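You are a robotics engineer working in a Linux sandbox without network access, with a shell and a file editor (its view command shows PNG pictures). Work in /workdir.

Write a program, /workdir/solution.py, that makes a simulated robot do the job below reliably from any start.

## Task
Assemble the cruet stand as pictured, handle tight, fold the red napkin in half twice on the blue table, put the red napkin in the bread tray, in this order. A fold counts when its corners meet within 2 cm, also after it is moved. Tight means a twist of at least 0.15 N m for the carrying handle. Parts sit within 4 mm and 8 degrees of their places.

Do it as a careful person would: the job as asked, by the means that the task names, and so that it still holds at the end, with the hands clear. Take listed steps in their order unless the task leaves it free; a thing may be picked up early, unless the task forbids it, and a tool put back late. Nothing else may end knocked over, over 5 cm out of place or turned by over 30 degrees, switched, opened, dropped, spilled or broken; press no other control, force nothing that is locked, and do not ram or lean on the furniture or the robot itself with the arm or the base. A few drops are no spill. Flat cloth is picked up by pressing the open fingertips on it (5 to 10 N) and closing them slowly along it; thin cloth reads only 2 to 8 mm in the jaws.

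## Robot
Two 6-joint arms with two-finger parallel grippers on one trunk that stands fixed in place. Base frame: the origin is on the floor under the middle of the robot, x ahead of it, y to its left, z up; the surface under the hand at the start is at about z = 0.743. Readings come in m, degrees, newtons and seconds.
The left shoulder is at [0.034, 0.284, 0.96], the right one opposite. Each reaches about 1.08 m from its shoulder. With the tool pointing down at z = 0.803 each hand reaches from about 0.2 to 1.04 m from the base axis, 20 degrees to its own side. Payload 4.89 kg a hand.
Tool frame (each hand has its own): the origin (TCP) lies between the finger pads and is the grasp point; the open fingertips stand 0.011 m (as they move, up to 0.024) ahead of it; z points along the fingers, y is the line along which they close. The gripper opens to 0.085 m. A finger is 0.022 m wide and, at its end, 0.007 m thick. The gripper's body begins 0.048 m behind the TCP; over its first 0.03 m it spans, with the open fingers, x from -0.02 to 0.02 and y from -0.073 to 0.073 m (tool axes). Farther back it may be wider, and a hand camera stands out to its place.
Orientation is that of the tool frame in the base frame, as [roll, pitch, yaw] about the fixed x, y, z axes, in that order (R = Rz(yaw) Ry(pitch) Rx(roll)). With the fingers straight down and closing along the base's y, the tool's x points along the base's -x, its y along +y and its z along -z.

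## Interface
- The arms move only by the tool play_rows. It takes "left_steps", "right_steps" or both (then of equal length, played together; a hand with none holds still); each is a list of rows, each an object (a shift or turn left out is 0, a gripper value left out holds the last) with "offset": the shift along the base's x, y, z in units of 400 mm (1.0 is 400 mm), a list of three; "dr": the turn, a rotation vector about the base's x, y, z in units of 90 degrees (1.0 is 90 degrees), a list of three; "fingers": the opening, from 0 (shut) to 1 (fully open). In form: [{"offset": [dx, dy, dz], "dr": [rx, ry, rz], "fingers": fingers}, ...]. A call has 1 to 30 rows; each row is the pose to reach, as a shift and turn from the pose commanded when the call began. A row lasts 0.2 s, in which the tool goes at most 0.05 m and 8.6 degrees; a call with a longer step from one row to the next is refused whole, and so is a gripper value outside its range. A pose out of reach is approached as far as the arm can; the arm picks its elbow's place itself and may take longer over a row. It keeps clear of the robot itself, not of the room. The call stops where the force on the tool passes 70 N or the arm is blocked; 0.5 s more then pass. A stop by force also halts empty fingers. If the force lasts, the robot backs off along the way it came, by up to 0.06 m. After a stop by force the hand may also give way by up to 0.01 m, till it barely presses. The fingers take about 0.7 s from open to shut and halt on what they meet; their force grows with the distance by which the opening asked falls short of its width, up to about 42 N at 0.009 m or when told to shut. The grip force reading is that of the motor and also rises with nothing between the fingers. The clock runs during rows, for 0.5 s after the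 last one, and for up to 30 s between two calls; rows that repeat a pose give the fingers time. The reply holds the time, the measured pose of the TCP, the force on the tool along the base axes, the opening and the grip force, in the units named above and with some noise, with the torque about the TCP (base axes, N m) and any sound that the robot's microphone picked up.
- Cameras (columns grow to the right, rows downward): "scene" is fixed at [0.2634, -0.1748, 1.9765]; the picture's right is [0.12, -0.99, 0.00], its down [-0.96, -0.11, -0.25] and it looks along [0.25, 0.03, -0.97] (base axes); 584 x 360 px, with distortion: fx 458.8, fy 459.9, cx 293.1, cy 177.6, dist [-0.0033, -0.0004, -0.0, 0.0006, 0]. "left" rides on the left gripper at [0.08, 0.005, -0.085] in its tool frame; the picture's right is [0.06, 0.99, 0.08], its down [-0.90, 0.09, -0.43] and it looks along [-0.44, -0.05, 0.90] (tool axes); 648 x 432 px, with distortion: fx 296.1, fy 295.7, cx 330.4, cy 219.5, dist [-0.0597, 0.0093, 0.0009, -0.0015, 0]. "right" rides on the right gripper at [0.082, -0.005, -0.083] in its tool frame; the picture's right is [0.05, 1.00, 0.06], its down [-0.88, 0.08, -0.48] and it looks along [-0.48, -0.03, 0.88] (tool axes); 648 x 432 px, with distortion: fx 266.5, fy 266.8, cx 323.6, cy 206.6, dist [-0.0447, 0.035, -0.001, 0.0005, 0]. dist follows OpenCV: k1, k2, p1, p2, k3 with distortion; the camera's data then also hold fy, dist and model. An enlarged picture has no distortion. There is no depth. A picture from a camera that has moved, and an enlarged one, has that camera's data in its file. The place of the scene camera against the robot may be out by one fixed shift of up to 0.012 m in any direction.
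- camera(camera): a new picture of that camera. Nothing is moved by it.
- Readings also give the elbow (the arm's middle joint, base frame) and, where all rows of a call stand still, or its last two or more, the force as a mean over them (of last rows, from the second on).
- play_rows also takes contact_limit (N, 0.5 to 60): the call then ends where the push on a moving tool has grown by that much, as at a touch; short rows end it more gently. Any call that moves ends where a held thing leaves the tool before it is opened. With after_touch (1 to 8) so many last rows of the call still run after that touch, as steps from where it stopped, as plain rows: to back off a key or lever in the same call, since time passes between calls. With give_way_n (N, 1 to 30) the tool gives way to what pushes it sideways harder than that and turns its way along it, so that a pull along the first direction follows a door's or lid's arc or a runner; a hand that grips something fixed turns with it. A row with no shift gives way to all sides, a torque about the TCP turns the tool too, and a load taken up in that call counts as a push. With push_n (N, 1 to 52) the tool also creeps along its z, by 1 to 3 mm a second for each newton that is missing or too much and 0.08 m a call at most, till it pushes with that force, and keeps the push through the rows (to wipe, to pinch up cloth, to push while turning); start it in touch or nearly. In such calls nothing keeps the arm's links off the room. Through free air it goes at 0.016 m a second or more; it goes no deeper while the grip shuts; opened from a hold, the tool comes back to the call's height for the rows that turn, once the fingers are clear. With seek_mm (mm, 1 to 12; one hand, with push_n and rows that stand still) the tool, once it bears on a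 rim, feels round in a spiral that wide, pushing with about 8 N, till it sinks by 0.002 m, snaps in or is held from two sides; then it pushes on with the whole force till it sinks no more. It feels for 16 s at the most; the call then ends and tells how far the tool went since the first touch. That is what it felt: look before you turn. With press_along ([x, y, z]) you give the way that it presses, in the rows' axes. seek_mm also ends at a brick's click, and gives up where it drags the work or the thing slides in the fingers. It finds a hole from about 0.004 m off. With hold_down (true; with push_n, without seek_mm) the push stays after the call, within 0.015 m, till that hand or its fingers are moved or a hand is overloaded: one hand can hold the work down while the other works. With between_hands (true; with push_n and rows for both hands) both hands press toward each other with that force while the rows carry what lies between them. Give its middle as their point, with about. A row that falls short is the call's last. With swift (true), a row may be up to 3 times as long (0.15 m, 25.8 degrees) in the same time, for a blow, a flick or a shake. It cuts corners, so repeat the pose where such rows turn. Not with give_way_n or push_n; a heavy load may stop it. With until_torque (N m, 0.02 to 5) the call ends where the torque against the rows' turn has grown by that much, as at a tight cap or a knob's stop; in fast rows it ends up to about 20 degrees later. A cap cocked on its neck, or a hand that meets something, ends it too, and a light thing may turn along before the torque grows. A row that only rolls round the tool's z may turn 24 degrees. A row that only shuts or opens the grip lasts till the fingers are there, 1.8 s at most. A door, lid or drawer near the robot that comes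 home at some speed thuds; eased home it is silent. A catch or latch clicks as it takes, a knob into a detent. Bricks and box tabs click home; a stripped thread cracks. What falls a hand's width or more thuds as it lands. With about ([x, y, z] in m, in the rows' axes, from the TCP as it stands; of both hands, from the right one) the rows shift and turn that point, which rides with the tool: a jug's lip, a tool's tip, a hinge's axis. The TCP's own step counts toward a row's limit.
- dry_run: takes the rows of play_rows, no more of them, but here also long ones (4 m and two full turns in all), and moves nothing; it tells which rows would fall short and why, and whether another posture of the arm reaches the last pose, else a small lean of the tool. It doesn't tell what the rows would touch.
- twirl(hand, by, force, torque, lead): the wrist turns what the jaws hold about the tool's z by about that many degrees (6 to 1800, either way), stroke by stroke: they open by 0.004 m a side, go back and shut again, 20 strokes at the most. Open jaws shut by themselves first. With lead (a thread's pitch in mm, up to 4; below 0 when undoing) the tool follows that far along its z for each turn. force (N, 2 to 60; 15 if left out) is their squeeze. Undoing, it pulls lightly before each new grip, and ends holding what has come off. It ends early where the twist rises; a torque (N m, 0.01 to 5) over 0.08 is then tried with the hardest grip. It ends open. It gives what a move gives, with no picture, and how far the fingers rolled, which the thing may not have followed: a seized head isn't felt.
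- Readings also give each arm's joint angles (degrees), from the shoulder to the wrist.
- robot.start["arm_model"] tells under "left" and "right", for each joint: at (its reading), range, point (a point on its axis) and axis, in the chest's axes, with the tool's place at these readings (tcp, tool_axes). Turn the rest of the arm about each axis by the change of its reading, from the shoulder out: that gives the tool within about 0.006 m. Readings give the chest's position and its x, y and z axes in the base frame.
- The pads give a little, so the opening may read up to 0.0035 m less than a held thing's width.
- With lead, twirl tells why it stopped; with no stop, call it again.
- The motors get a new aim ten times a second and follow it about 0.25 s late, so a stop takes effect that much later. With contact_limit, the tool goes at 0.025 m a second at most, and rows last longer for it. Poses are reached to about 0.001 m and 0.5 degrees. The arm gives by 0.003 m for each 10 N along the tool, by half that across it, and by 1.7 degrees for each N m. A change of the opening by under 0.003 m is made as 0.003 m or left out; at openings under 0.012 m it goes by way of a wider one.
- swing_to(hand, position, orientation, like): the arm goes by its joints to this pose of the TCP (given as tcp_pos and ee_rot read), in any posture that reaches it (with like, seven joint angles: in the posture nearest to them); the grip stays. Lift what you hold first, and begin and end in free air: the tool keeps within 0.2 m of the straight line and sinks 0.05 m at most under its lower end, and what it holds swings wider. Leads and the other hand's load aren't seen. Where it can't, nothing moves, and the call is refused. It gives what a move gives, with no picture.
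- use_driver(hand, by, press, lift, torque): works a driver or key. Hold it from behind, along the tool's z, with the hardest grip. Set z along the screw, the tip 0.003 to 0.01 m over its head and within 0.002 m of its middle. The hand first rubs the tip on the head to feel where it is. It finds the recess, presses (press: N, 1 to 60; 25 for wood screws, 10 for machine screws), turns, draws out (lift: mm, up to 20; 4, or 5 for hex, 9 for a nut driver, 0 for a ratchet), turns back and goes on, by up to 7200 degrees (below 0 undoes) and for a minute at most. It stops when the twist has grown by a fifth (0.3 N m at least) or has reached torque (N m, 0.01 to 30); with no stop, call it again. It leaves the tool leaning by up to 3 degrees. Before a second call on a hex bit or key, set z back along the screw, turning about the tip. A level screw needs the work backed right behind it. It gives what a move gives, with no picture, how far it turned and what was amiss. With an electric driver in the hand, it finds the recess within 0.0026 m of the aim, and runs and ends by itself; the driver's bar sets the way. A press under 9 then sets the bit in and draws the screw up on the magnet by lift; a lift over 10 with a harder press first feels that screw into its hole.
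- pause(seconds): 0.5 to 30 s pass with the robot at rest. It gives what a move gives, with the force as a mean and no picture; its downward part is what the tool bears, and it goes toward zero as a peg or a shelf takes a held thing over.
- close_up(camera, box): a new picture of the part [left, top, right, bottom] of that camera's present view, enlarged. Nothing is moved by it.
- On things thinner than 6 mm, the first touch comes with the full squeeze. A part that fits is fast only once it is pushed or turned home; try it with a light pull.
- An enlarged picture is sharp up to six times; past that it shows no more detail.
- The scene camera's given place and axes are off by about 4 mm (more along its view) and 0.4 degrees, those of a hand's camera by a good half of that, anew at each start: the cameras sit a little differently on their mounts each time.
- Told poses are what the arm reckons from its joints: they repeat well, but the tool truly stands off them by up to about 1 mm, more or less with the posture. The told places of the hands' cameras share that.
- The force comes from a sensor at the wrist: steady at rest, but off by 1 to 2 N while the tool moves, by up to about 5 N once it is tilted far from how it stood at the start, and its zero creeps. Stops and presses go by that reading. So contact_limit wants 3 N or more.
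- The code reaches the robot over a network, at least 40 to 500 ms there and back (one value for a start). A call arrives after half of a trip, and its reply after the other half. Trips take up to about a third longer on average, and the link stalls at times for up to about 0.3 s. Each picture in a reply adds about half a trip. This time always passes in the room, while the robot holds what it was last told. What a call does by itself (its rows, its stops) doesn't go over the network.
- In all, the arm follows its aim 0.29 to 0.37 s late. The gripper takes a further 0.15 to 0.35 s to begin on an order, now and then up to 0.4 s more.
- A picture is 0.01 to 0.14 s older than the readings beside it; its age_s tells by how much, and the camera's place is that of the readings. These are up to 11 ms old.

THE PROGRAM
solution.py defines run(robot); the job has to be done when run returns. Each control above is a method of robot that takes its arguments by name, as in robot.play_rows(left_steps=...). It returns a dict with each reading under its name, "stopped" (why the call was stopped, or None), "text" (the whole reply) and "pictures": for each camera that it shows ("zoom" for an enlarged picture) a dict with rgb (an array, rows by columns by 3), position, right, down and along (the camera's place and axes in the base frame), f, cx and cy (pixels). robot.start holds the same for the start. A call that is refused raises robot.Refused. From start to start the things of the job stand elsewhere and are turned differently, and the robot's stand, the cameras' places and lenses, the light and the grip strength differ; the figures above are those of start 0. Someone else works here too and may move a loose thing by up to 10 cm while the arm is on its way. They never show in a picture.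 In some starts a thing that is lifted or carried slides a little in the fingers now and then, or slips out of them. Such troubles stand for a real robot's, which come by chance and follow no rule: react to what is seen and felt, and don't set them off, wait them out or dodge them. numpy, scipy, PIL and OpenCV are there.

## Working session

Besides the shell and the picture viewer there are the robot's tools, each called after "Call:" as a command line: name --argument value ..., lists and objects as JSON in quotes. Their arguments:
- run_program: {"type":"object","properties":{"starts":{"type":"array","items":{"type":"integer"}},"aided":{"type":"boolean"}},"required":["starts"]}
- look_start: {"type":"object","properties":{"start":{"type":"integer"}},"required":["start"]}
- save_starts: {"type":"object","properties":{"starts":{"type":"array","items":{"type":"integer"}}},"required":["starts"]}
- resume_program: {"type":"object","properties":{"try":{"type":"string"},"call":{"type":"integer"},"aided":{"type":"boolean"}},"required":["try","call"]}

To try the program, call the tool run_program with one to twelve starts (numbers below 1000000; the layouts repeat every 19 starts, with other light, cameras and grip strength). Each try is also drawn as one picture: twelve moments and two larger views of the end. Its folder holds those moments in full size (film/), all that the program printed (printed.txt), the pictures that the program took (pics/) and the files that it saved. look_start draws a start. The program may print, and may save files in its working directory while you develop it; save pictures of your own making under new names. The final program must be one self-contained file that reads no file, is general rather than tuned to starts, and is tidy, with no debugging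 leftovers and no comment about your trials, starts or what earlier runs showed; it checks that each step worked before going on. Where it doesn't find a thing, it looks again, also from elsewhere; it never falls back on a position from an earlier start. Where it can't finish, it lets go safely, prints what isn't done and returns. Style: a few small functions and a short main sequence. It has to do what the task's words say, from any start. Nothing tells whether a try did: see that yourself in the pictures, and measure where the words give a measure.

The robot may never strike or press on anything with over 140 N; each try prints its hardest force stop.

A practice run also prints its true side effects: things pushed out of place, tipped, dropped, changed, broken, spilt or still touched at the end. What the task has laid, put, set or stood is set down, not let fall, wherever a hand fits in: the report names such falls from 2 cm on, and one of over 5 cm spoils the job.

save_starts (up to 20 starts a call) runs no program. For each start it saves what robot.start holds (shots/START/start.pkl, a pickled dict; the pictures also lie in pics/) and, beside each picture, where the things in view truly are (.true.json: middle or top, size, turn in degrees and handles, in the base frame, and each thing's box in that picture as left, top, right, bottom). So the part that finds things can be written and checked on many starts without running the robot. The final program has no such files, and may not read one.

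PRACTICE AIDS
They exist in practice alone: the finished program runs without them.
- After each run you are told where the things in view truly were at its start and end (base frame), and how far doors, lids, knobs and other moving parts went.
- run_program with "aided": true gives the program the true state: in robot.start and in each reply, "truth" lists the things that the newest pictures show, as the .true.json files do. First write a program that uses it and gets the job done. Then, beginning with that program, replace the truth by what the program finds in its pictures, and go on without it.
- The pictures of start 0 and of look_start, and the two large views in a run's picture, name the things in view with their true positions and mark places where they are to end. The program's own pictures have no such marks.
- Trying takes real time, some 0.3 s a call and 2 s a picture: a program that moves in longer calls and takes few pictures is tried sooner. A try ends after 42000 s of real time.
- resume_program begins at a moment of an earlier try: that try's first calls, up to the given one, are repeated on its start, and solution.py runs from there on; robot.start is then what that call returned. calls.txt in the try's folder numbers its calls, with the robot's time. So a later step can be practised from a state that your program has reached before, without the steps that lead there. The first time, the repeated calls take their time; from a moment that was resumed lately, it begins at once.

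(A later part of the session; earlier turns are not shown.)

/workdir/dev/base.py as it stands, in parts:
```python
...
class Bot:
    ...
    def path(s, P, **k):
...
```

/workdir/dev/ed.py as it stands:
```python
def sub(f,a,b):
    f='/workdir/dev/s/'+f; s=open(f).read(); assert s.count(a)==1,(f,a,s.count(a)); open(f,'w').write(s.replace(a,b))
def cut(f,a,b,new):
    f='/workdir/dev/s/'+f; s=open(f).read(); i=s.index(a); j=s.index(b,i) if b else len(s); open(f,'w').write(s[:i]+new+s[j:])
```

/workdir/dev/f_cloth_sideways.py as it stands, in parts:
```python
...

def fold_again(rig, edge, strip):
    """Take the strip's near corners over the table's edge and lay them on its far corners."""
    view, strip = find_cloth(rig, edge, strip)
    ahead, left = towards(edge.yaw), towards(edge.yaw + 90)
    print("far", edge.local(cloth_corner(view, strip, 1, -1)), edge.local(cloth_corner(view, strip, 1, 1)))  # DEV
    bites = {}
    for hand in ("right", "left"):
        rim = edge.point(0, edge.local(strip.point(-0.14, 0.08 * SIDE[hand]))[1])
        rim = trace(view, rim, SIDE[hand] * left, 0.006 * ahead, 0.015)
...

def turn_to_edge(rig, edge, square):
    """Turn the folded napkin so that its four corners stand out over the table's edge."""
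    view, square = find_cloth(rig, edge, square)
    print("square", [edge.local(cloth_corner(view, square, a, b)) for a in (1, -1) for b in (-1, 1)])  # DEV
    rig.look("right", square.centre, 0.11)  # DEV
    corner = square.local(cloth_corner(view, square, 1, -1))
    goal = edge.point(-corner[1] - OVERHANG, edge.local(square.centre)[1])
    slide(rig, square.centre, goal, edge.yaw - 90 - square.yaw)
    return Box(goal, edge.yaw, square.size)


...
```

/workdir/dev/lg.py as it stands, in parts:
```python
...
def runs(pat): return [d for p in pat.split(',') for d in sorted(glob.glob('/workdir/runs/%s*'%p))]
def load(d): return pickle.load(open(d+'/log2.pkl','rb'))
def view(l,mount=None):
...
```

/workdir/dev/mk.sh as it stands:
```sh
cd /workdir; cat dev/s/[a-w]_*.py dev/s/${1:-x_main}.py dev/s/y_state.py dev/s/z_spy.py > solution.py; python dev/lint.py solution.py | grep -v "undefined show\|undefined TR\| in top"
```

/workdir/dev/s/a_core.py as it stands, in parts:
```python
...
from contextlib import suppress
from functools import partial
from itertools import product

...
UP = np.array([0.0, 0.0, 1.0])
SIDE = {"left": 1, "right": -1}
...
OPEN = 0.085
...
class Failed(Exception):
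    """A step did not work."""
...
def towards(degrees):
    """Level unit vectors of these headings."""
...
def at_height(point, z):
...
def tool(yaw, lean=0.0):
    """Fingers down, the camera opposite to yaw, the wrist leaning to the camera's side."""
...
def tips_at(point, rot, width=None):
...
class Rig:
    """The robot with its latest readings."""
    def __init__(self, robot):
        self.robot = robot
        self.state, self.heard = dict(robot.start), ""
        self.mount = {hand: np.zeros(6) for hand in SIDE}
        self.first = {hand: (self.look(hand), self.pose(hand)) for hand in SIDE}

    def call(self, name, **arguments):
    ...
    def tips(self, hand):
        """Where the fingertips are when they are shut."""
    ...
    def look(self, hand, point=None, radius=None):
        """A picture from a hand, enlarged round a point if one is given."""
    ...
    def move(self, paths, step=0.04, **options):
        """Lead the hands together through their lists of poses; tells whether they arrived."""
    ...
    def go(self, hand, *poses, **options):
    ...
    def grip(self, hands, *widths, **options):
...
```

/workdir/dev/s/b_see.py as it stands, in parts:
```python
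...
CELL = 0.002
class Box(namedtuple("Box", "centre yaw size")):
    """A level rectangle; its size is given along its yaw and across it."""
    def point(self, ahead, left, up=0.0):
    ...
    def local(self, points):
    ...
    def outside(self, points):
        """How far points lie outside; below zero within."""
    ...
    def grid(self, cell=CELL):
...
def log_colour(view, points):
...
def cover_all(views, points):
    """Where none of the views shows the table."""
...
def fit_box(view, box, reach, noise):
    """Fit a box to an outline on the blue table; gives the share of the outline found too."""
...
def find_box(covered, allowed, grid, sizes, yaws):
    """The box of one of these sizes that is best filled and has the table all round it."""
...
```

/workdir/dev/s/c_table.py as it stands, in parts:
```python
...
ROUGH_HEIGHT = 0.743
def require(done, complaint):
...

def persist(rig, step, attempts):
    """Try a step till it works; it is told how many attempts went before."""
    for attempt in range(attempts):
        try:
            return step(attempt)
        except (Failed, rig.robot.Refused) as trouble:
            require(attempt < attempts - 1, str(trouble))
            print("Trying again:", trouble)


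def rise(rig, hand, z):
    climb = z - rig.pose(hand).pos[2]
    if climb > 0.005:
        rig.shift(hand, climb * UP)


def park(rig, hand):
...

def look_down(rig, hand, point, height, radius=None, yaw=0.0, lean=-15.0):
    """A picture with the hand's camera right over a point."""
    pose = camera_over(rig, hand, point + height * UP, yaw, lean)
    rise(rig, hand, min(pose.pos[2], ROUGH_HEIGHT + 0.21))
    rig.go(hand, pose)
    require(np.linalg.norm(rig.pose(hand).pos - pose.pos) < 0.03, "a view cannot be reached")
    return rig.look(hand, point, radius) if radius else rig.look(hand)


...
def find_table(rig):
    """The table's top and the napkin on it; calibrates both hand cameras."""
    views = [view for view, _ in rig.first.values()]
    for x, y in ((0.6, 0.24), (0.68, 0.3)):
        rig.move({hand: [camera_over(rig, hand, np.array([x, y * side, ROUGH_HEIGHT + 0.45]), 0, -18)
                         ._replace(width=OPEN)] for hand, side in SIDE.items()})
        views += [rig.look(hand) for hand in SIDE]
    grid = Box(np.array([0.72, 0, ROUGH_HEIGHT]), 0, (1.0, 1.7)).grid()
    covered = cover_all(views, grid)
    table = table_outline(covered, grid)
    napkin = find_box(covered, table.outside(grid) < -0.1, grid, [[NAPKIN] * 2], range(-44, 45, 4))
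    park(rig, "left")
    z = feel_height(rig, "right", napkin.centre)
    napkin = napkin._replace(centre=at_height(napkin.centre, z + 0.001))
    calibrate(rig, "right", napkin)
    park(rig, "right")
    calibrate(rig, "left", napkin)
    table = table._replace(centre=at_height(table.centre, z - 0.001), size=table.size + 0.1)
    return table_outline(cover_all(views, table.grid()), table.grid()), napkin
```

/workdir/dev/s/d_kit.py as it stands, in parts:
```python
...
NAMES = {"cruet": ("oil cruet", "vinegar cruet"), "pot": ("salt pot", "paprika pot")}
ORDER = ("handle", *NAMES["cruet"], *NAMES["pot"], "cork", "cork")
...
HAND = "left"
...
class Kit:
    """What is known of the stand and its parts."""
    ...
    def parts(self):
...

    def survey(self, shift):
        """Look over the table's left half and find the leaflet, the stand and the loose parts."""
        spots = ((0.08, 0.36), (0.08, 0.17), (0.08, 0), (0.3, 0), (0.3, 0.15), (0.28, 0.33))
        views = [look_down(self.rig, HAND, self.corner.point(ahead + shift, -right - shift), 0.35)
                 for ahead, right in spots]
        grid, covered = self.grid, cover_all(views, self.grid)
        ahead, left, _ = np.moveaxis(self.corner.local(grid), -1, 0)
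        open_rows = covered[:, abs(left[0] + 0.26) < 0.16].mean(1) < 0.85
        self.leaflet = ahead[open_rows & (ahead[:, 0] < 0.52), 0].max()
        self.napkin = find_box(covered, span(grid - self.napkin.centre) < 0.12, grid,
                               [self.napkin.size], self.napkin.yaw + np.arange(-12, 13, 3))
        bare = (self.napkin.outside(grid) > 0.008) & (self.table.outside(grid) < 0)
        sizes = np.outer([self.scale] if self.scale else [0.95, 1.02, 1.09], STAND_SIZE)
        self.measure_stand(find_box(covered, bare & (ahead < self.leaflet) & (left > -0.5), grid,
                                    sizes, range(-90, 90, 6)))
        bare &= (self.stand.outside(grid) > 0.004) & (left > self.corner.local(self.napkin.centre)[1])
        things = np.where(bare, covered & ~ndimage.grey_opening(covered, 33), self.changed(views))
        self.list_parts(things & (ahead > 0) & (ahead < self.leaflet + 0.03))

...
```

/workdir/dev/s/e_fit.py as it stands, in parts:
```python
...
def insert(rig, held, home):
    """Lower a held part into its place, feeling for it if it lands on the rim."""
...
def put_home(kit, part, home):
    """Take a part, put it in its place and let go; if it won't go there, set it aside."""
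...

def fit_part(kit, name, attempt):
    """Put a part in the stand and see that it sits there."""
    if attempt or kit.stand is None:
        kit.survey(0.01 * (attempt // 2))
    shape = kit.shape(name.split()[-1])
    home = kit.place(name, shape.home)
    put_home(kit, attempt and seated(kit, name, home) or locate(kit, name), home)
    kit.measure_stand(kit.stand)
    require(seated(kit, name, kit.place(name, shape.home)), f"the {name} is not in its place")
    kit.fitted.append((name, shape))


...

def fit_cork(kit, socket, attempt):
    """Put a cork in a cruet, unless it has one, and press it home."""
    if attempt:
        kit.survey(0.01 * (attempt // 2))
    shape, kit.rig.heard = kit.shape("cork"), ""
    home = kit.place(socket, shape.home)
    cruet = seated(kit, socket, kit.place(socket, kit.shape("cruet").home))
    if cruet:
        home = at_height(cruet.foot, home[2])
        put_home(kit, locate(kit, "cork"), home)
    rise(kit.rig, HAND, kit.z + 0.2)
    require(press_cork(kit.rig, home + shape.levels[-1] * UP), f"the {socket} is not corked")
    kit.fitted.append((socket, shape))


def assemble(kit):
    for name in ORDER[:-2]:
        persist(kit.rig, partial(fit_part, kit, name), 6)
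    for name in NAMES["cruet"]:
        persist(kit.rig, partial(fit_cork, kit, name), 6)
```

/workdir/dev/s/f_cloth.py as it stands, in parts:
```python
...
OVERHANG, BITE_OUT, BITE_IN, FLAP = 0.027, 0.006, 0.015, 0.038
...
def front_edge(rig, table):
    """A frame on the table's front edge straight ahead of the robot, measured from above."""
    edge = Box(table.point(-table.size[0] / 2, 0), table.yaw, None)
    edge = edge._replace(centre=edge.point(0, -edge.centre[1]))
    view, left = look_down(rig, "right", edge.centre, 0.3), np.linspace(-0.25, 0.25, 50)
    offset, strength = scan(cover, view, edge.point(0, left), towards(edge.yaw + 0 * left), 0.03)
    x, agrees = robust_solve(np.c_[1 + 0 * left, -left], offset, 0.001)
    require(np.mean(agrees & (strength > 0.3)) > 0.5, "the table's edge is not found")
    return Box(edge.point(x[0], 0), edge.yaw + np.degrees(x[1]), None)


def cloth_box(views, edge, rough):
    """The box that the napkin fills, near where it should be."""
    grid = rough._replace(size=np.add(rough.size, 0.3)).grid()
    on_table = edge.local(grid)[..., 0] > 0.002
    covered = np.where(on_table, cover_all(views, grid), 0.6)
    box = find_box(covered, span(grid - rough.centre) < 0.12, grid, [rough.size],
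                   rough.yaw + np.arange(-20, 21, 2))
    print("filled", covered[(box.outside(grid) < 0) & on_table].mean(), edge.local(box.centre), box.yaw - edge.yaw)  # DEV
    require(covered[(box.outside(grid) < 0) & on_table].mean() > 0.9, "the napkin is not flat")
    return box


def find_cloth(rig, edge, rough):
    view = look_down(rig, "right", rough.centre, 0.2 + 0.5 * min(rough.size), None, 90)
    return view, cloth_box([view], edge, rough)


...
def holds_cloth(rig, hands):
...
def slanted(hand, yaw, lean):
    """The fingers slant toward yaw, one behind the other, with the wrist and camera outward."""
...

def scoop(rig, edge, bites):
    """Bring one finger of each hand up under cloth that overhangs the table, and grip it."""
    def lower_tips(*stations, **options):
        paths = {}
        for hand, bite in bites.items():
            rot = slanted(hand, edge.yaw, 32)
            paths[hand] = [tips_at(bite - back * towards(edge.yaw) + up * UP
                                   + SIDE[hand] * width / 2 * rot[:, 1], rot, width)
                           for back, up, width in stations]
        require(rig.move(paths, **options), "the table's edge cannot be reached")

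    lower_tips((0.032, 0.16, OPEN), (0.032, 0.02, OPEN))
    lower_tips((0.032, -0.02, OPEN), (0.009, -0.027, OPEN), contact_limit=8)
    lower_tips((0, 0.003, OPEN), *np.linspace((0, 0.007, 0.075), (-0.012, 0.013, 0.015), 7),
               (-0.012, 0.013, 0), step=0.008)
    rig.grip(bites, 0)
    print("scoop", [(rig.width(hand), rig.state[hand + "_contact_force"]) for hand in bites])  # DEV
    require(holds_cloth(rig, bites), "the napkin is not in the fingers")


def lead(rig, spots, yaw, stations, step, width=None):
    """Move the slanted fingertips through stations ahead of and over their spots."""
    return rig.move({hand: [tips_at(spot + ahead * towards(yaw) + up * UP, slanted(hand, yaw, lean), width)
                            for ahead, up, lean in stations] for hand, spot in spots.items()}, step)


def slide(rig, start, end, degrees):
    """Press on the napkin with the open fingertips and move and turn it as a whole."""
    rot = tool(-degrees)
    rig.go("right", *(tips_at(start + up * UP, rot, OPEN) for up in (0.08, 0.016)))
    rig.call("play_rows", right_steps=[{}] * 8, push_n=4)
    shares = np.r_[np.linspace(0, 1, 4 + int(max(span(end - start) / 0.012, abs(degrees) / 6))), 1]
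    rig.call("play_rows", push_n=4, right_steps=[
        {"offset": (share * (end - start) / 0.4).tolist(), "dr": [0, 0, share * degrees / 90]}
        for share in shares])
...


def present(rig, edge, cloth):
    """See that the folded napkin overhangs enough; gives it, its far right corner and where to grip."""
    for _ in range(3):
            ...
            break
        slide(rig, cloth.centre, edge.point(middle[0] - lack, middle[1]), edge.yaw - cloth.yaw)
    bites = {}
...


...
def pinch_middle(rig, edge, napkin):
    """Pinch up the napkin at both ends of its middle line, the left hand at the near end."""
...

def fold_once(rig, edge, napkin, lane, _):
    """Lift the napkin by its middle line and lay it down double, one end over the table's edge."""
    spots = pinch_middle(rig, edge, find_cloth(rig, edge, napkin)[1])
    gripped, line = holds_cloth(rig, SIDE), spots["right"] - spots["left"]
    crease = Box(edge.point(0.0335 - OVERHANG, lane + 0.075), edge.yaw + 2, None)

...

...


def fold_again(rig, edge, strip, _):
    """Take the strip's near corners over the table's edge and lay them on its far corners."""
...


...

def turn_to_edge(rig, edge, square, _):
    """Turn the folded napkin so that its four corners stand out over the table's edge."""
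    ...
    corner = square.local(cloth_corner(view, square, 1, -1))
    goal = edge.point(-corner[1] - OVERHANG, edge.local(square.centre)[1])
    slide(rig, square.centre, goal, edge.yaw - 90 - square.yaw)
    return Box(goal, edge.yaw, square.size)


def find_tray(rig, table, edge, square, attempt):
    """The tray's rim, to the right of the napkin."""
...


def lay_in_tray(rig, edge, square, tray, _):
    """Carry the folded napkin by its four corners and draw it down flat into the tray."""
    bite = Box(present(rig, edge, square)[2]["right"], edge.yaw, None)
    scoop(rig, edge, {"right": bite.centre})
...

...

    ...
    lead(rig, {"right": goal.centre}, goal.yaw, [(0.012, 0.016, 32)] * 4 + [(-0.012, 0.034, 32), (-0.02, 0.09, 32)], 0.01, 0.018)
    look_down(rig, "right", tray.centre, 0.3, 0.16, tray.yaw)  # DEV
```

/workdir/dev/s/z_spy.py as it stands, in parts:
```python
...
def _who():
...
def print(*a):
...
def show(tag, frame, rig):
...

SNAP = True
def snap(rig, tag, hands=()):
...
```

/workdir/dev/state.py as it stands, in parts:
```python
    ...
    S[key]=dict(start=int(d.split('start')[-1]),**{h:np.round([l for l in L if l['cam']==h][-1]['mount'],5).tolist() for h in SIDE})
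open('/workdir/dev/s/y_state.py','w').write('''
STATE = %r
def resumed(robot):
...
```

```bash
cd /workdir; cat > /tmp/e.py <<'E'
import sys; sys.path.insert(0,'/workdir/dev')
from ed import *
cut('f_cloth.py','def scoop(','def lead(','''def scoop(rig, bites, yaw, lean):
    """Bring one finger of each hand up under cloth that overhangs the table, and grip it."""
    def lower_tips(*stations, **options):
        paths = {}
        for hand, bite in bites.items():
            rot = slanted(hand, yaw, lean)
            paths[hand] = [tips_at(bite + ahead * towards(yaw) + up * UP
                                   + SIDE[hand] * width / 2 * rot[:, 1], rot, width)
                           for ahead, up, width in stations]
        require(rig.move(paths, **options), "the table's edge cannot be reached")

    deepest = 0.018 - OPEN * np.sin(np.radians(lean))
    lower_tips((-0.034, 0.16, OPEN), (-0.034, 0.02, OPEN))
    lower_tips((-0.034, deepest + 0.005, OPEN), (-0.01, deepest, OPEN), contact_limit=8)
    lower_tips((0, 0.003, OPEN), *np.linspace((0, 0.007, 0.075), (0.012, 0.013, 0.015), 7),
               (0.012, 0.013, 0), step=0.008)
    rig.grip(bites, 0)
    print("scoop", [(rig.width(hand), rig.state[hand + "_contact_force"]) for hand in bites])  # DEV
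    require(holds_cloth(rig, bites), "the napkin is not in the fingers")


''')
sub('f_cloth.py','    scoop(rig, edge, bites)','    scoop(rig, bites, edge.yaw, 32)')
cut('f_cloth.py','def slide(','    rig.call("play_rows", right_steps=[{}] * 8','''def slide(rig, cloth, end, yaw):
    """Press on the napkin with the open fingertips and move and turn it as a whole."""
    start, degrees = cloth.centre, yaw - cloth.yaw
    rig.go("right", *(tips_at(start + up * UP, tool(cloth.yaw + 45), OPEN) for up in (0.08, 0.016)))
''')
sub('f_cloth.py','slide(rig, cloth.centre, edge.point(middle[0] - lack, middle[1]), edge.yaw - cloth.yaw)','slide(rig, cloth, edge.point(middle[0] - lack, middle[1]), edge.yaw)')
sub('f_cloth.py','slide(rig, square.centre, goal, edge.yaw - 90 - square.yaw)','slide(rig, square, goal, edge.yaw - 90)')
cut('f_cloth.py','    bite = Box(present(','    look_down(rig, "right", tray.centre, 0.3, 0.16','''    bite = Box(present(rig, edge, square)[2]["right"], edge.yaw, None).point(-0.007, 0.009)
    start, goal = {"right": bite}, {"right": tray.point(-0.058, -0.058, -0.016)}
    scoop(rig, start, edge.yaw + 50, 40)
    show("t scooped", edge, rig)  # DEV
    lead(rig, start, edge.yaw + 50, [(0.02, 0.03, 40), (0.08, 0.12, 30), (0.12, 0.26, 20)], 0.02)
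    lead(rig, goal, tray.yaw + 50, [(0.2, 0.26, 20)], 0.02)
    rig.look("right"); show("hung", edge, rig)  # DEV
    lead(rig, goal, tray.yaw + 50, [(0.2, 0.225, 20), (0.1, 0.13, 30), (0.02, 0.04, 40), (0, 0.016, 40)], 0.012)
    show("down", tray, rig)  # DEV
    lead(rig, goal, tray.yaw + 50, [(0, 0.016, 40)] * 4 + [(-0.026, 0.032, 40), (-0.035, 0.09, 40)], 0.01, 0.018)
''')
E
python /tmp/e.py; python dev/state.py 034_start9,039; cat > dev/s/x_res.py <<'E'


def run(robot):
    rig, table, edge = resumed(robot)
    square = Box(at_height(TR["red napkin"][0]["centre"], edge.centre[2]), edge.yaw, (0.16, 0.16))
    _play = Rig.play
    def play(self, rows, options, tolerance=0.004):
        who = _who(); n = 5 if "scoop" in who and rows[-1]["right"].width == 0 else 30
        for i in range(0, len(rows), n):
            ok = _play(self, rows[i:i + n], options, tolerance)
            if n < 30 or options: snap(rig, "hand", ["right"]); show("step", edge, rig)
        return ok
    Rig.play = play
    square = turn_to_edge(rig, edge, square, 0); show("spun", edge, rig)
    tray = find_tray(rig, table, edge, square, 0)
    lay_in_tray(rig, edge, square, tray, 0); show("RESULT tray", tray, rig)
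E
sh dev/mk.sh x_res | grep -v "snap\|_who"
```

```text
unused: ['find_table', 'Kit', 'assemble', 'front_edge', 'fold_once', 'fold_again'] lines 1211
```

Call:
resume_program --try "runs/039_start0" --call 69 --aided true

```text
start 0: the program ran to its end; ended at 227 s after 44 calls; force stops 0; side effects: none; picture: runs/040_start0/film.png
truly, at the start (base frame, m): cruet stand middle [0.725, 0.13, 0.761], turned -89.0 degrees; oil cruet middle [0.518, 0.238, 0.79], turned -88.0 degrees; vinegar cruet middle [0.522, 0.064, 0.79], turned -60.0 degrees; salt pot middle [0.473, 0.335, 0.769], turned -161.0 degrees; paprika pot middle [0.745, 0.257, 0.769], turned -8.0 degrees; cork stopper middle [0.603, 0.098, 0.754], turned -31.0 degrees; cork stopper middle [0.55, 0.143, 0.754], turned 101.0 degrees; carrying handle middle [0.686, 0.255, 0.805], turned -67.0 degrees; red napkin middle [0.599, -0.171, 0.743], its own corners [[0.443, 0.006, 0.744], [0.425, -0.316, 0.744], [0.747, -0.342, 0.744], [0.765, -0.019, 0.744]], 100% lying open; blue table top [0.711, -0.152, 0.743], turned -93.0 degrees; bread tray inside top [0.647, -0.499, 0.748], turned -109.0 degrees; red tape gun middle [0.634, 0.468, 0.772], turned 8.0 degrees; bread tray middle [0.647, -0.499, 0.756], turned -109.0 degrees
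truly, at the end (base frame, m): cruet stand middle [0.725, 0.13, 0.761], turned -89.0 degrees; oil cruet middle [0.518, 0.238, 0.79], turned -88.0 degrees; vinegar cruet middle [0.522, 0.064, 0.79], turned -60.0 degrees; salt pot middle [0.473, 0.335, 0.769], turned -161.0 degrees; paprika pot middle [0.745, 0.257, 0.769], turned -8.0 degrees; cork stopper middle [0.603, 0.098, 0.754], turned -31.0 degrees; cork stopper middle [0.55, 0.143, 0.754], turned 101.0 degrees; carrying handle middle [0.686, 0.255, 0.805], turned -67.0 degrees; red napkin middle [0.462, -0.122, 0.747], its own corners [[0.385, -0.199, 0.745], [0.392, -0.204, 0.745], [0.387, -0.205, 0.744], [0.39, -0.198, 0.743]], 27% lying open; blue table top [0.711, -0.152, 0.743], turned -93.0 degrees; bread tray inside top [0.647, -0.499, 0.748], turned -109.0 degrees; red tape gun middle [0.634, 0.468, 0.772], turned 8.0 degrees; brown carton right bottom flap middle [0.564, 0.722, 0.747], turned to -0.0 degrees (shut 90.0, open 0.0); bread tray middle [0.647, -0.499, 0.756], turned -109.0 degrees; tumbler middle [0.794, 0.557, 0.789], turned -8.0 degrees; brown carton back bottom flap middle [0.563, 0.752, 0.754], turned to 0.0 degrees (shut 90.0, open 0.0)
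truly, parts that move: brown carton right bottom flap turns from 90 (shut) to 0 (open) degrees: -0 at the start, -0 to -0 on the way, -0 at the end; brown carton back bottom flap turns from 90 (shut) to 0 (open) degrees: 0 at the start, 0 to 0 on the way, 0 at the end
RESULT f2 [[300,-194,3],[299,-193,3],[300,-198,1],[294,-194,1]] max 8
CRASH Failed("the table's edge cannot be reached")
```

```bash
cd /workdir; grep "^\[" runs/040_start0/out.txt | cut -c1-200; python dev/tr.py 040 19 44 | cut -c1-420; python dev/lg.py 040 4 400 "'snap hand' in tag and l['cam']=='right'"
```

```text
[5] filled 0.9996875488204968 [ 0.2233 -0.1132  0.    ] -2.0
[5] square [array([ 0.3015, -0.1993,  0.    ]), array([ 0.3136, -0.0326,  0.    ]), array([ 0.1373, -0.1982,  0.    ]), array([ 0.1468, -0.0243,  0.    ])]
[6] RESULT f2 [[300,-194,3],[299,-193,3],[300,-198,1],[294,-194,1]] max 8
[11] slid [1.0, 0.4, 3.6] [ 0.0006 -0.0001  0.0134] None
[12] spun [[-10,-202,3],[-7,-204,3],[-13,-205,1],[-10,-199,0]] max 7 tip [56,-113,47]
[20] tray [ 0.2612 -0.4845  0.02  ] -16.036327585590634 [0.2465 0.2465] 1.0
[22] filled 0.9852216748768473 [ 0.0683 -0.1172  0.    ] 4.0
[22] lack 0.010694059603949074 [ 0.1517 -0.1988  0.    ]
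[22] present [[-10,-202,3],[-7,-204,3],[-13,-205,1],[-10,-199,0]] max 7 tip [49,-63,156]
[26] slid [0.2, -0.7, 1.5] [-0.0004  0.0004  0.0136] None
[30] filled 0.9917666010381242 [ 0.0643 -0.1175  0.    ] 4.0
[30] lack 0.009422575838310226 [ 0.1504 -0.1978  0.    ]
[30] present [[-16,-200,2],[-8,-205,2],[-13,-206,1],[-11,-199,0]] max 9 tip [60,-67,155]
[34] slid [-0.9, -0.6, 0.7] [0.0002 0.0005 0.0143] None
[38] filled 0.981651376146789 [ 0.0663 -0.1173  0.    ] 4.0
[38] lack 0.009137957031909488 [ 0.1501 -0.1975  0.    ]
[38] present [[-16,-200,2],[-8,-205,2],[-13,-206,1],[-11,-199,0]] max 9 tip [56,-66,155]
[42] slid [-0.4, 0.0, 0.6] [ 0.0002 -0.001   0.014 ] None
[43] rim [-0.     -0.0381  0.    ]
[43] rim [-0.     -0.2048  0.    ]
[44] Traceback (most recent call last):
19 180.8 play r [0.7029, -0.5125, 1.0011] [0 0 1] 0.0852  []
21 185.3 play r [0.4561, -0.059, 0.9221] [-1  0  0] 0.0852  []
24 189.0 play r [0.4731, -0.1208, 0.7697] [-1  0  1] 0.0852  []
25 191.6 slide r [0.4726, -0.1207, 0.7614] [0 0 1] 0.0852  []
26 193.5 slide r [0.4621, -0.1198, 0.7566] [ 0 -1  2] 0.0852  []
27 195.1 play r [0.4619, -0.12, 0.8162] [ 0 -1 -1] 0.0852  []
28 196.6 play r [0.4624, -0.1196, 0.9213] [-1  0  0] 0.0852  []
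29 198.9 play r [0.4674, -0.0639, 0.9214] [-1 -1  0] 0.0852  []
32 202.6 play r [0.4701, -0.1202, 0.7704] [0 0 0] 0.0852  []
33 205.1 slide r [0.47, -0.1202, 0.7627] [0 0 1] 0.0852  []
34 207.1 slide r [0.4599, -0.1199, 0.7573] [-1 -1  1] 0.0852  []
35 208.6 play r [0.4597, -0.1198, 0.8178] [0 0 0] 0.0852  []
36 210.2 play r [0.4596, -0.1199, 0.9211] [-1  0  0] 0.0852  []
37 212.5 play r [0.464, -0.0629, 0.9214] [-1  0  0] 0.0852  []
40 216.2 play r [0.4714, -0.1212, 0.7703] [0 0 0] 0.0852  []
41 218.7 slide r [0.471, -0.1211, 0.7614] [-1 -1  1] 0.0852  []
42 220.7 slide r [0.4622, -0.1213, 0.757] [0 0 1] 0.0852  []
43 222.2 play r [0.4621, -0.1213, 0.8168] [-1 -1  0] 0.0852  []
44 226.5 play r [0.383, -0.1863, 0.8998] [ 0 -2 -1] 0.0852  ["right hand out of reach, approached as far as the arm can: row 17 (row 17: the arm would meet the robot's body"]Traceback (most recent call last):
  File "/workdir/dev/lg.py", line 18, in <module>
    mont(ims,int(sys.argv[2]),'/workdir/v/a.jpg',lab)
    ~~~~^^^^^^^^^^^^^^^^^^^^^^^^^^^^^^^^^^^^^^^^^^^^^
  File "/workdir/dev/mont.py", line 3, in mont
    h=max(i.shape[0] for i in ims);w=max(i.shape[1] for i in ims)
ValueError: max() iterable argument is empty
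```

View /workdir/v/a.jpg

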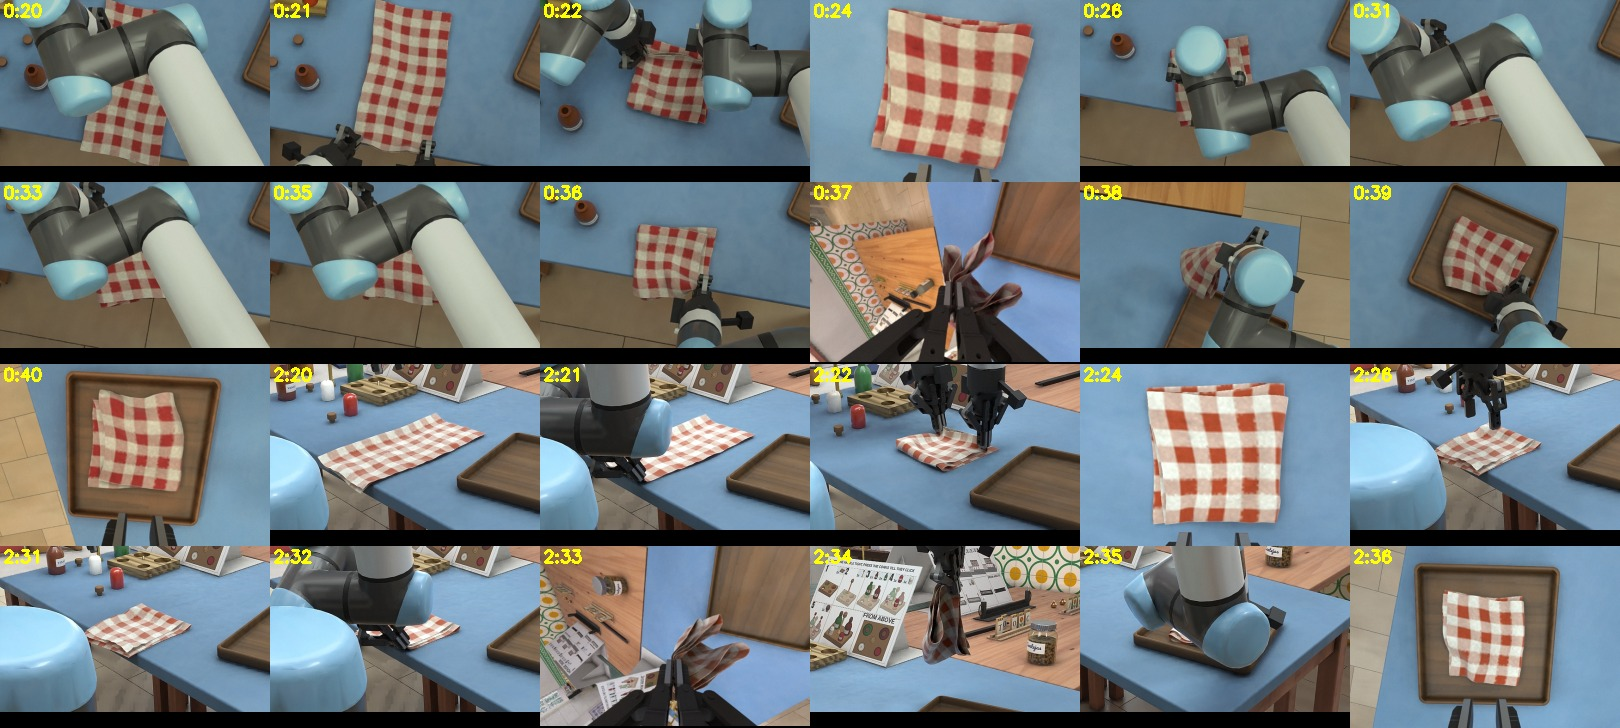

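```bash
cd /workdir; cat > /tmp/e.py <<'E'
import sys; sys.path.insert(0,'/workdir/dev')
from ed import *
sub('f_cloth.py','''for up in (0.08, 0.016)))
    rig.call("play_rows", right_steps=[{}] * 8, push_n=4)''','''for up in (0.08, 0.009)))
    rig.call("play_rows", right_steps=[{}] * 14, push_n=5)''')
sub('f_cloth.py','push_n=4, right','push_n=5, right')
sub('f_cloth.py','''    goal = edge.point(-corner[1] - OVERHANG, edge.local(square.centre)[1])''','''    lane = edge.local(square.centre)[1]
    goal = edge.point(-corner[1] - OVERHANG, np.clip(0.03, lane, lane + 0.08))''')
s=open('/workdir/dev/s/f_cloth.py').read().replace('yaw + 50','yaw + 55'); open('/workdir/dev/s/f_cloth.py','w').write(s)
E
python /tmp/e.py; sh dev/mk.sh x_res | grep -v "snap\|_who\|unused"
```

```text
(no output)
```

Call:
resume_program --try "runs/039_start0" --call 69 --aided true

```text
start 0: the program ran to its end; ended at 236 s after 53 calls; force stops 0; side effects: none; picture: runs/041_start0/film.png
truly, at the start (base frame, m): cruet stand middle [0.725, 0.13, 0.761], turned -89.0 degrees; oil cruet middle [0.518, 0.238, 0.79], turned -88.0 degrees; vinegar cruet middle [0.522, 0.064, 0.79], turned -60.0 degrees; salt pot middle [0.473, 0.335, 0.769], turned -161.0 degrees; paprika pot middle [0.745, 0.257, 0.769], turned -8.0 degrees; cork stopper middle [0.603, 0.098, 0.754], turned -31.0 degrees; cork stopper middle [0.55, 0.143, 0.754], turned 101.0 degrees; carrying handle middle [0.686, 0.255, 0.805], turned -67.0 degrees; red napkin middle [0.599, -0.171, 0.743], its own corners [[0.443, 0.006, 0.744], [0.425, -0.316, 0.744], [0.747, -0.342, 0.744], [0.765, -0.019, 0.744]], 100% lying open; blue table top [0.711, -0.152, 0.743], turned -93.0 degrees; bread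 tray inside top [0.647, -0.499, 0.748], turned -109.0 degrees; red tape gun middle [0.634, 0.468, 0.772], turned 8.0 degrees; bread tray middle [0.647, -0.499, 0.756], turned -109.0 degrees
truly, at the end (base frame, m): cruet stand middle [0.725, 0.13, 0.761], turned -89.0 degrees; oil cruet middle [0.518, 0.238, 0.79], turned -88.0 degrees; vinegar cruet middle [0.522, 0.064, 0.79], turned -60.0 degrees; salt pot middle [0.473, 0.335, 0.769], turned -161.0 degrees; paprika pot middle [0.745, 0.257, 0.769], turned -8.0 degrees; cork stopper middle [0.603, 0.098, 0.754], turned -31.0 degrees; cork stopper middle [0.55, 0.143, 0.754], turned 101.0 degrees; carrying handle middle [0.686, 0.255, 0.805], turned -67.0 degrees; red napkin middle [0.635, -0.518, 0.754], its own corners [[0.544, -0.573, 0.752], [0.546, -0.573, 0.751], [0.543, -0.572, 0.75], [0.547, -0.565, 0.749]], 27% lying open; blue table top [0.711, -0.152, 0.743], turned -93.0 degrees; bread tray inside top [0.647, -0.499, 0.748], turned -109.0 degrees; bread tray middle [0.647, -0.499, 0.756], turned -109.0 degrees; red tape gun middle [0.634, 0.468, 0.772], turned 8.0 degrees; brown carton right bottom flap middle [0.564, 0.722, 0.747], turned to -0.0 degrees (shut 90.0, open 0.0); tumbler middle [0.794, 0.557, 0.789], turned -8.0 degrees; brown carton back bottom flap middle [0.563, 0.752, 0.754], turned to 0.0 degrees (shut 90.0, open 0.0)
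truly, parts that move: brown carton right bottom flap turns from 90 (shut) to 0 (open) degrees: -0 at the start, -0 to -0 on the way, -0 at the end; brown carton back bottom flap turns from 90 (shut) to 0 (open) degrees: 0 at the start, 0 to 0 on the way, 0 at the end
RESULT f2 [[300,-194,3],[299,-193,3],[300,-198,1],[294,-194,1]] max 8
RESULT tray [[-72,-104,-11],[-70,-104,-12],[-73,-104,-13],[-72,-96,-14]] max 9
```

```bash
cd /workdir; grep "^\[" runs/041_start0/out.txt | cut -c1-200; rm v/a.jpg; python dev/lg.py 041 4 400 "('snap hand' in tag and l['cam']=='right') or tag in('lay_in_tray/look_down','lay_in_tray','snap down')"
```

```text
[5] filled 0.9996875488204968 [ 0.2233 -0.1132  0.    ] -2.0
[5] square [array([ 0.3017, -0.1993,  0.    ]), array([ 0.3136, -0.0328,  0.    ]), array([ 0.1371, -0.1982,  0.    ]), array([ 0.1469, -0.0243,  0.    ])]
[6] RESULT f2 [[300,-194,3],[299,-193,3],[300,-198,1],[294,-194,1]] max 8
[11] slid [0.7, -1.5, 5.3] [0.0005 0.0001 0.0129] None
[12] spun [[-21,-111,1],[-19,-112,0],[-24,-112,-3],[-21,-106,-3]] max 7 tip [56,-33,47]
[20] tray [ 0.2609 -0.4848  0.02  ] -16.052704193414385 [0.2463 0.2463] 1.0
[22] filled 0.9675521483330362 [ 0.0643 -0.0272  0.    ] 0.0
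[22] lack -0.0007999999999997627 [ 0.1402 -0.1104  0.    ]
[22] present [[-21,-111,1],[-19,-112,0],[-24,-112,-3],[-21,-106,-3]] max 7 tip [49,18,155]
[23] rim [0.     0.0533 0.    ]
[23] rim [-0.     -0.1037  0.    ]
[27] step [[-21,-111,1],[-19,-112,0],[-24,-112,-3],[-21,-106,-3]] max 7 tip [5,-53,-19]
[31] step [[-18,-106,25],[-15,-107,24],[-20,-106,25],[-17,-101,18]] max 9 tip [9,-47,13]
[35] step [[-11,-100,41],[-9,-100,39],[-13,-99,40],[-10,-93,32]] max 11 tip [1,-59,23]
[39] step [[-8,-99,46],[-6,-98,43],[-11,-96,43],[-8,-90,35]] max 14 tip [-6,-69,14]
[41] scoop [(0.0029, [0.6, 0.1, 1.6])]
[41] t scooped [[-8,-99,46],[-6,-98,43],[-11,-96,43],[-8,-90,35]] max 14 tip [-6,-69,14]
[45] hung [[344,-419,303],[345,-419,300],[341,-417,300],[343,-413,291]] max 13 tip [345,-398,264]
[47] down [[-60,-88,32],[-58,-88,29],[-62,-85,29],[-60,-80,22]] max 13 tip [-57,-59,0]
[52] RESULT tray [[-72,-104,-11],[-70,-104,-12],[-73,-104,-13],[-72,-96,-14]] max 9
```

View /workdir/v/a.jpg

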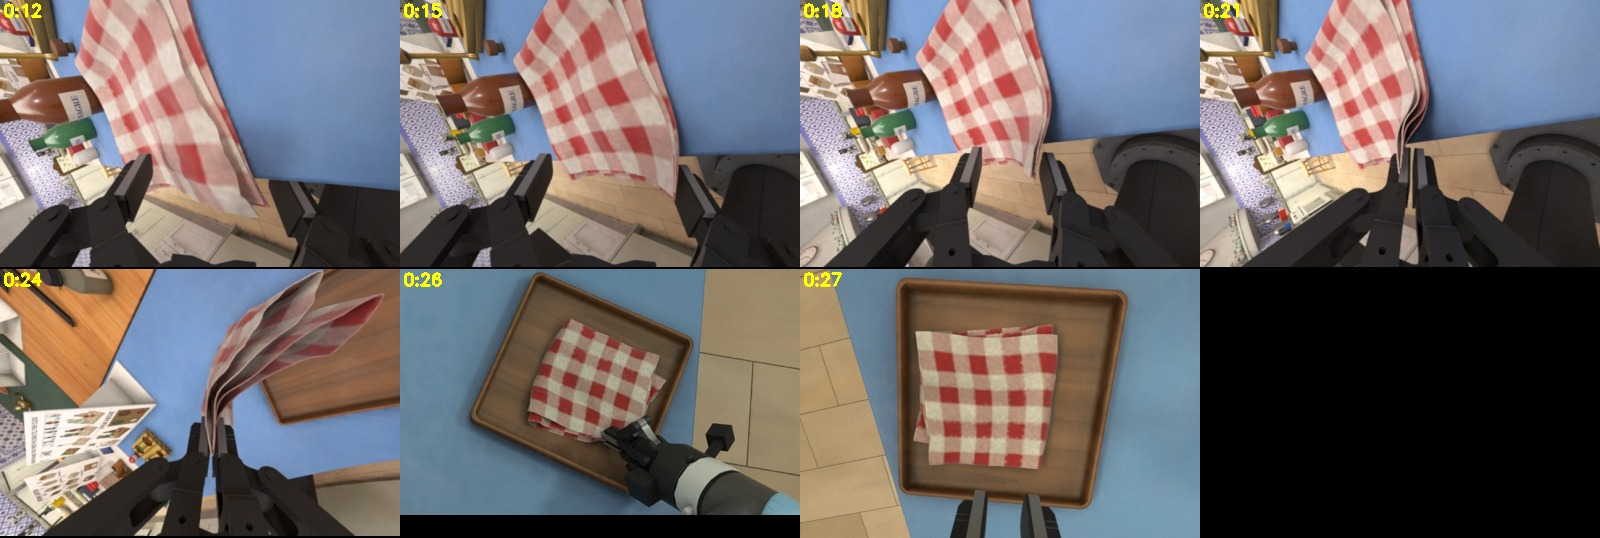

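```bash
cd /workdir; cat > /tmp/p.py <<'E'
import sys; sys.path.insert(0,'/workdir/dev')
from lg import *
ims=[];lab=[]
for d in runs('034,039,041'):
    l=[l for l in load(d)['log'] if l['tag']=='lay_in_tray/look_down'][-1]; t=[x for x in l['truth']['bread tray'] if 'centre' in x][0]
    tray=Box(np.array(t['centre']),t['yaw'],np.array(t['size'][:2])); g=tray._replace(size=tray.size+0.04).grid()
    r=log_colour(view(l),g)@[1,-2,1]; r-=np.nanmedian(r); m=ndimage.binary_opening(r>0.25,iterations=2)
    print(d[-11:],np.nanquantile(r,[.1,.5,.7,.9,.95,.99]).round(2),m.sum()*CELL**2,tray.outside(g[m]).max(),cv2.minAreaRect(np.float32(g[m][:,:2]))[1])
for d in runs('025,030'):
    l=[l for l in load(d)['log'] if 'calibrate' in l['tag']]
    if not l: continue
    l=l[0]; g=Box(np.array(l['truth']['red napkin'][0]['centre']),0,(0.25,0.25)).grid(); print(np.nanquantile(log_colour(view(l),g)@[1,-2,1],[.1,.88]).round(2),end=' ')
E
python /tmp/p.py
```

```text
/034_start2 [-0.05  0.    0.02  0.09  0.3   0.42] 0.003756 -0.005999999999999783 (0.09223222732543945, 0.2153739333152771)
/034_start9 [-0.06  0.    0.02  0.09  0.35  0.42] 0.003864 -0.03299999999999979 (0.12932366132736206, 0.1361633539199829)
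/039_start0 [-0.05  0.    0.03  0.14  0.75  0.93] 0.005992 -0.03199999999999999 (0.1431676298379898, 0.14253269135951996)
/039_start2 [-0.05  0.    0.02  0.08  0.26  0.41] 0.003364 -0.03799999999999974 (0.13999992609024048, 0.0960000529885292)
/041_start0 [-0.05  0.    0.03  0.15  0.69  0.92] 0.00536 -0.0219999999999997 (0.16000226140022278, 0.1617160588502884)
[-0.02  0.96] [0.06 0.99] [-0.08  0.57] [0.05 0.95] [-0.1   0.64] [0.02 1.01] [-0.07  0.47] [-0.03  1.43] 
```

```bash
cd /workdir; cat > /tmp/e.py <<'E'
import sys; sys.path.insert(0,'/workdir/dev')
from ed import *
sub('a_core.py','from functools import partial\n','')
sub('a_core.py','self.state, self.heard = dict(robot.start), ""','self.state, self.heard, self.attempt = dict(robot.start), "", 0')
cut('c_table.py','def persist(','def rise(','')
sub('c_table.py','def look_down(','''def let_go(rig):
    """Set down what a hand still holds, and lift the hands clear."""
    for hand in SIDE:
        if rig.state[hand + "_finger_force"] > 3 and 0.0008 < rig.width(hand) < 0.07:
            rig.shift(hand, (ROUGH_HEIGHT - 0.01 - rig.tips(hand)[2]) * UP, contact_limit=4, step=0.01)
            rig.grip([hand], rig.width(hand) + 0.016)
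    for hand in SIDE:
        rise(rig, hand, ROUGH_HEIGHT + 0.22)


def persist(rig, attempts, step, *arguments):
    """Try a step till it works, letting go after each failure."""
    for rig.attempt in range(attempts):
        try:
            return step(*arguments)
        except (Failed, rig.robot.Refused) as trouble:
            let_go(rig)
            require(rig.attempt < attempts - 1, str(trouble))
            print("Trying again:", trouble)


def look_down(''')
sub('c_table.py','for x, y in ((0.6, 0.24), (0.68, 0.3)):','for x, y in np.array([(0.6, 0.24), (0.68, 0.3)]) + 0.05 * rig.attempt:')
sub('d_kit.py','''    def survey(self, shift):
        """Look over the table's left half and find the leaflet, the stand and the loose parts."""
''','''    def survey(self):
        """Look over the table's left half and find the leaflet, the stand and the loose parts."""
        shift = 0.01 * (self.rig.attempt // 2)
''')
sub('e_fit.py','''def fit_part(kit, name, attempt):
    """Put a part in the stand and see that it sits there."""
    if attempt or kit.stand is None:
        kit.survey(0.01 * (attempt // 2))''','''def fit_part(kit, name):
    """Put a part in the stand and see that it sits there."""
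    if kit.rig.attempt or kit.stand is None:
        kit.survey()''')
sub('e_fit.py','put_home(kit, attempt and','put_home(kit, kit.rig.attempt and')
sub('e_fit.py','def fit_cork(kit, socket, attempt):','def fit_cork(kit, socket):')
sub('e_fit.py','''    if attempt:
        kit.survey(0.01 * (attempt // 2))''','''    if kit.rig.attempt:
        kit.survey()''')
cut('e_fit.py','def assemble(',None,'''def assemble(rig, table, napkin):
    """Fit all parts; gives the stand's outline."""
    kit = Kit(rig, table, napkin)
    for name in ORDER[:-2]:
        persist(rig, 6, fit_part, kit, name)
    for name in NAMES["cruet"]:
        persist(rig, 6, fit_cork, kit, name)
    park(rig, HAND)
    return kit.stand
''')
sub('f_cloth.py','''    view, left = look_down(rig, "right", edge.centre, 0.3), np.linspace(-0.25, 0.25, 50)
''','''    view = look_down(rig, "right", edge.point(0, -0.05 * rig.attempt), 0.3)
    left = np.linspace(-0.25, 0.25, 50)
''')
sub('f_cloth.py','0.2 + 0.5 * min(rough.size), None, 90)','0.2 + 0.5 * min(rough.size) + 0.02 * rig.attempt, None, 90)')
sub('f_cloth.py','def fold_once(rig, edge, napkin, lane, _):','def fold_once(rig, edge, napkin, stand):')
sub('f_cloth.py','''    spots = pinch_middle(rig, edge, find_cloth(rig, edge, napkin)[1])
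''','''    _, napkin = find_cloth(rig, edge, napkin._replace(centre=at_height(napkin.centre, edge.centre[2])))
    lane = min(edge.local(stand.grid())[..., 1].min() - 0.21, max(edge.local(napkin.centre)[1] - 0.05, 0))
    show("flat", edge, rig)  # DEV
    spots = pinch_middle(rig, edge, napkin)
''')
sub('f_cloth.py','def fold_again(rig, edge, strip, _):','def fold_again(rig, edge, strip):')
sub('f_cloth.py','def turn_to_edge(rig, edge, square, _):','def turn_to_edge(rig, edge, square):')
sub('f_cloth.py','''    print("filled", covered[(box.outside(grid) < 0) & on_table].mean(), edge.local(box.centre), box.yaw - edge.yaw)  # DEV
    require(covered[(box.outside(grid) < 0) & on_table].mean() > 0.9, "the napkin is not flat")
''','''    outside, covered = box.outside(grid)[on_table], covered[on_table]
    print("filled", covered[outside < 0].mean(), covered[abs(outside - 0.02) < 0.002].mean(), edge.local(box.centre), box.yaw - edge.yaw)  # DEV
    require(covered[outside < 0].mean() > 0.9, "the napkin does not lie flat and square")
''')
cut('f_cloth.py','def find_tray(',None,'''def find_tray(rig, table, middle):
    """The tray's rim, on the table round a point."""
    grid, views = Box(middle, table.yaw, (0.6, 0.7)).grid(), []
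    for more in (0, 0.05, -0.05):
        views += [look_down(rig, "right", middle + [more - 0.06, left, 0], 0.38, None, yaw)
                  for left, yaw in ((0.05, 130), (-0.08, 90))]
        covered = cover_all(views, grid) & (table.outside(grid) < -0.01)
        tray = find_box(covered, (grid - middle)[..., 1] < 0.18, grid,
                        np.outer([0.215, 0.23, 0.245], [1, 1]), table.yaw + np.arange(-44, 45, 4))
        view = look_down(rig, "right", tray.centre, 0.38, None, tray.yaw + 130)
        tray, share = fit_box(view, tray, 0.015, 0.001)
        print("tray", tray, share)  # DEV
        if share > 0.5:
            return tray
    raise Failed("the bread tray is not found")


def lay_in_tray(rig, table, edge, square, stand):
    """Carry the folded napkin by its four corners and draw it down flat into the tray."""
    bite = {"right": Box(present(rig, edge, square)[2]["right"], edge.yaw, None).point(-0.007, 0.004)}
    scoop(rig, bite, edge.yaw + 55, 40)
    show("t scooped", edge, rig)  # DEV
    lead(rig, bite, edge.yaw + 55, [(0.02, 0.03, 40), (0.08, 0.12, 30), (0.12, 0.28, 10)], 0.02)
    tray = find_tray(rig, table, edge.point(0.26, edge.local(stand.centre)[1] - 0.6, 0.02))
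    show("hung", edge, rig)  # DEV
    require(holds_cloth(rig, bite), "the napkin slipped out of the fingers")
    goal, yaw = {"right": tray.point(-0.053, -0.044, -0.016)}, tray.yaw + 55
    lead(rig, goal, yaw, [(0.2, 0.27, 10)], 0.02)
    lead(rig, goal, yaw, [(0.2, 0.225, 20), (0.1, 0.13, 30), (0.02, 0.04, 40), (0, 0.016, 40)], 0.012)
    show("down", tray, rig)  # DEV
    lead(rig, goal, yaw, [(0, 0.016, 40)] * 4 + [(-0.026, 0.032, 40), (-0.035, 0.09, 40)], 0.01, 0.018)
    return tray


def lies_in_tray(rig, tray):
    """Whether the napkin's red checks fill a square of its folded size within the tray."""
    grid = tray._replace(size=tray.size + 0.04).grid()
    red = log_colour(look_down(rig, "right", tray.centre, 0.3, 0.16, tray.yaw + 90), grid) @ [1, -2, 1]
    red = np.nan_to_num(red - np.nanmedian(red))
    checks = grid[ndimage.binary_opening(red > max(np.quantile(red, 0.99) / 2, 0.12), iterations=2)]
    print("checks", len(checks) * CELL ** 2, tray.outside(checks).max(), cv2.minAreaRect(np.float32(checks[:, :2]))[1]); show("RESULT tray", tray, rig)  # DEV
    return (len(checks) * CELL ** 2 > 0.0025 and tray.outside(checks).max() < 0
            and max(cv2.minAreaRect(np.float32(checks[:, :2]))[1]) < 0.185)
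''')
E
python /tmp/e.py; cat > dev/s/x_main.py <<'E'


def run(robot):
    rig = Rig(robot)
    to_do = ["assembling the cruet stand", "folding the napkin", "laying the napkin in the bread tray"]
    try:
        table, napkin = persist(rig, 3, find_table, rig)
        stand = assemble(rig, table, napkin)
        to_do.pop(0)
        edge = persist(rig, 3, front_edge, rig, table)
        strip = persist(rig, 4, fold_once, rig, edge, napkin, stand)
        square = persist(rig, 4, fold_again, rig, edge, strip)
        square = persist(rig, 3, turn_to_edge, rig, edge, square)
        to_do.pop(0)
        tray = persist(rig, 4, lay_in_tray, rig, table, edge, square, stand)
        require(lies_in_tray(rig, tray), "the napkin does not lie folded in the tray")
    except (Failed, robot.Refused) as trouble:
        print(f"Not done: {', '.join(to_do)} ({trouble})")
    for hand in SIDE:
        with suppress(robot.Refused):
            park(rig, hand)
E
cat > dev/s/x_cloth.py <<'E'


def run(robot):
    rig = Rig(robot)
    try:
        table, napkin = find_table(rig)
        park(rig, "left")
        t = [TR[k][0] for k in TR if "stand" in k and "leaflet" not in k][0]
        stand = Box(np.array(t["centre"]), t["yaw"], t["size"][:2])
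        edge = persist(rig, 3, front_edge, rig, table)
        strip = persist(rig, 4, fold_once, rig, edge, napkin, stand)
        square = persist(rig, 4, fold_again, rig, edge, strip)
        square = persist(rig, 3, turn_to_edge, rig, edge, square)
        tray = persist(rig, 4, lay_in_tray, rig, table, edge, square, stand)
        require(lies_in_tray(rig, tray), "the napkin does not lie folded in the tray")
    except Failed as trouble:
        print("Not done:", trouble)
E
sed -i 's/^SNAP = True/SNAP = False/' dev/s/z_spy.py; sh dev/mk.sh x_main
```

```text
unused: ['resumed'] lines 1253
```

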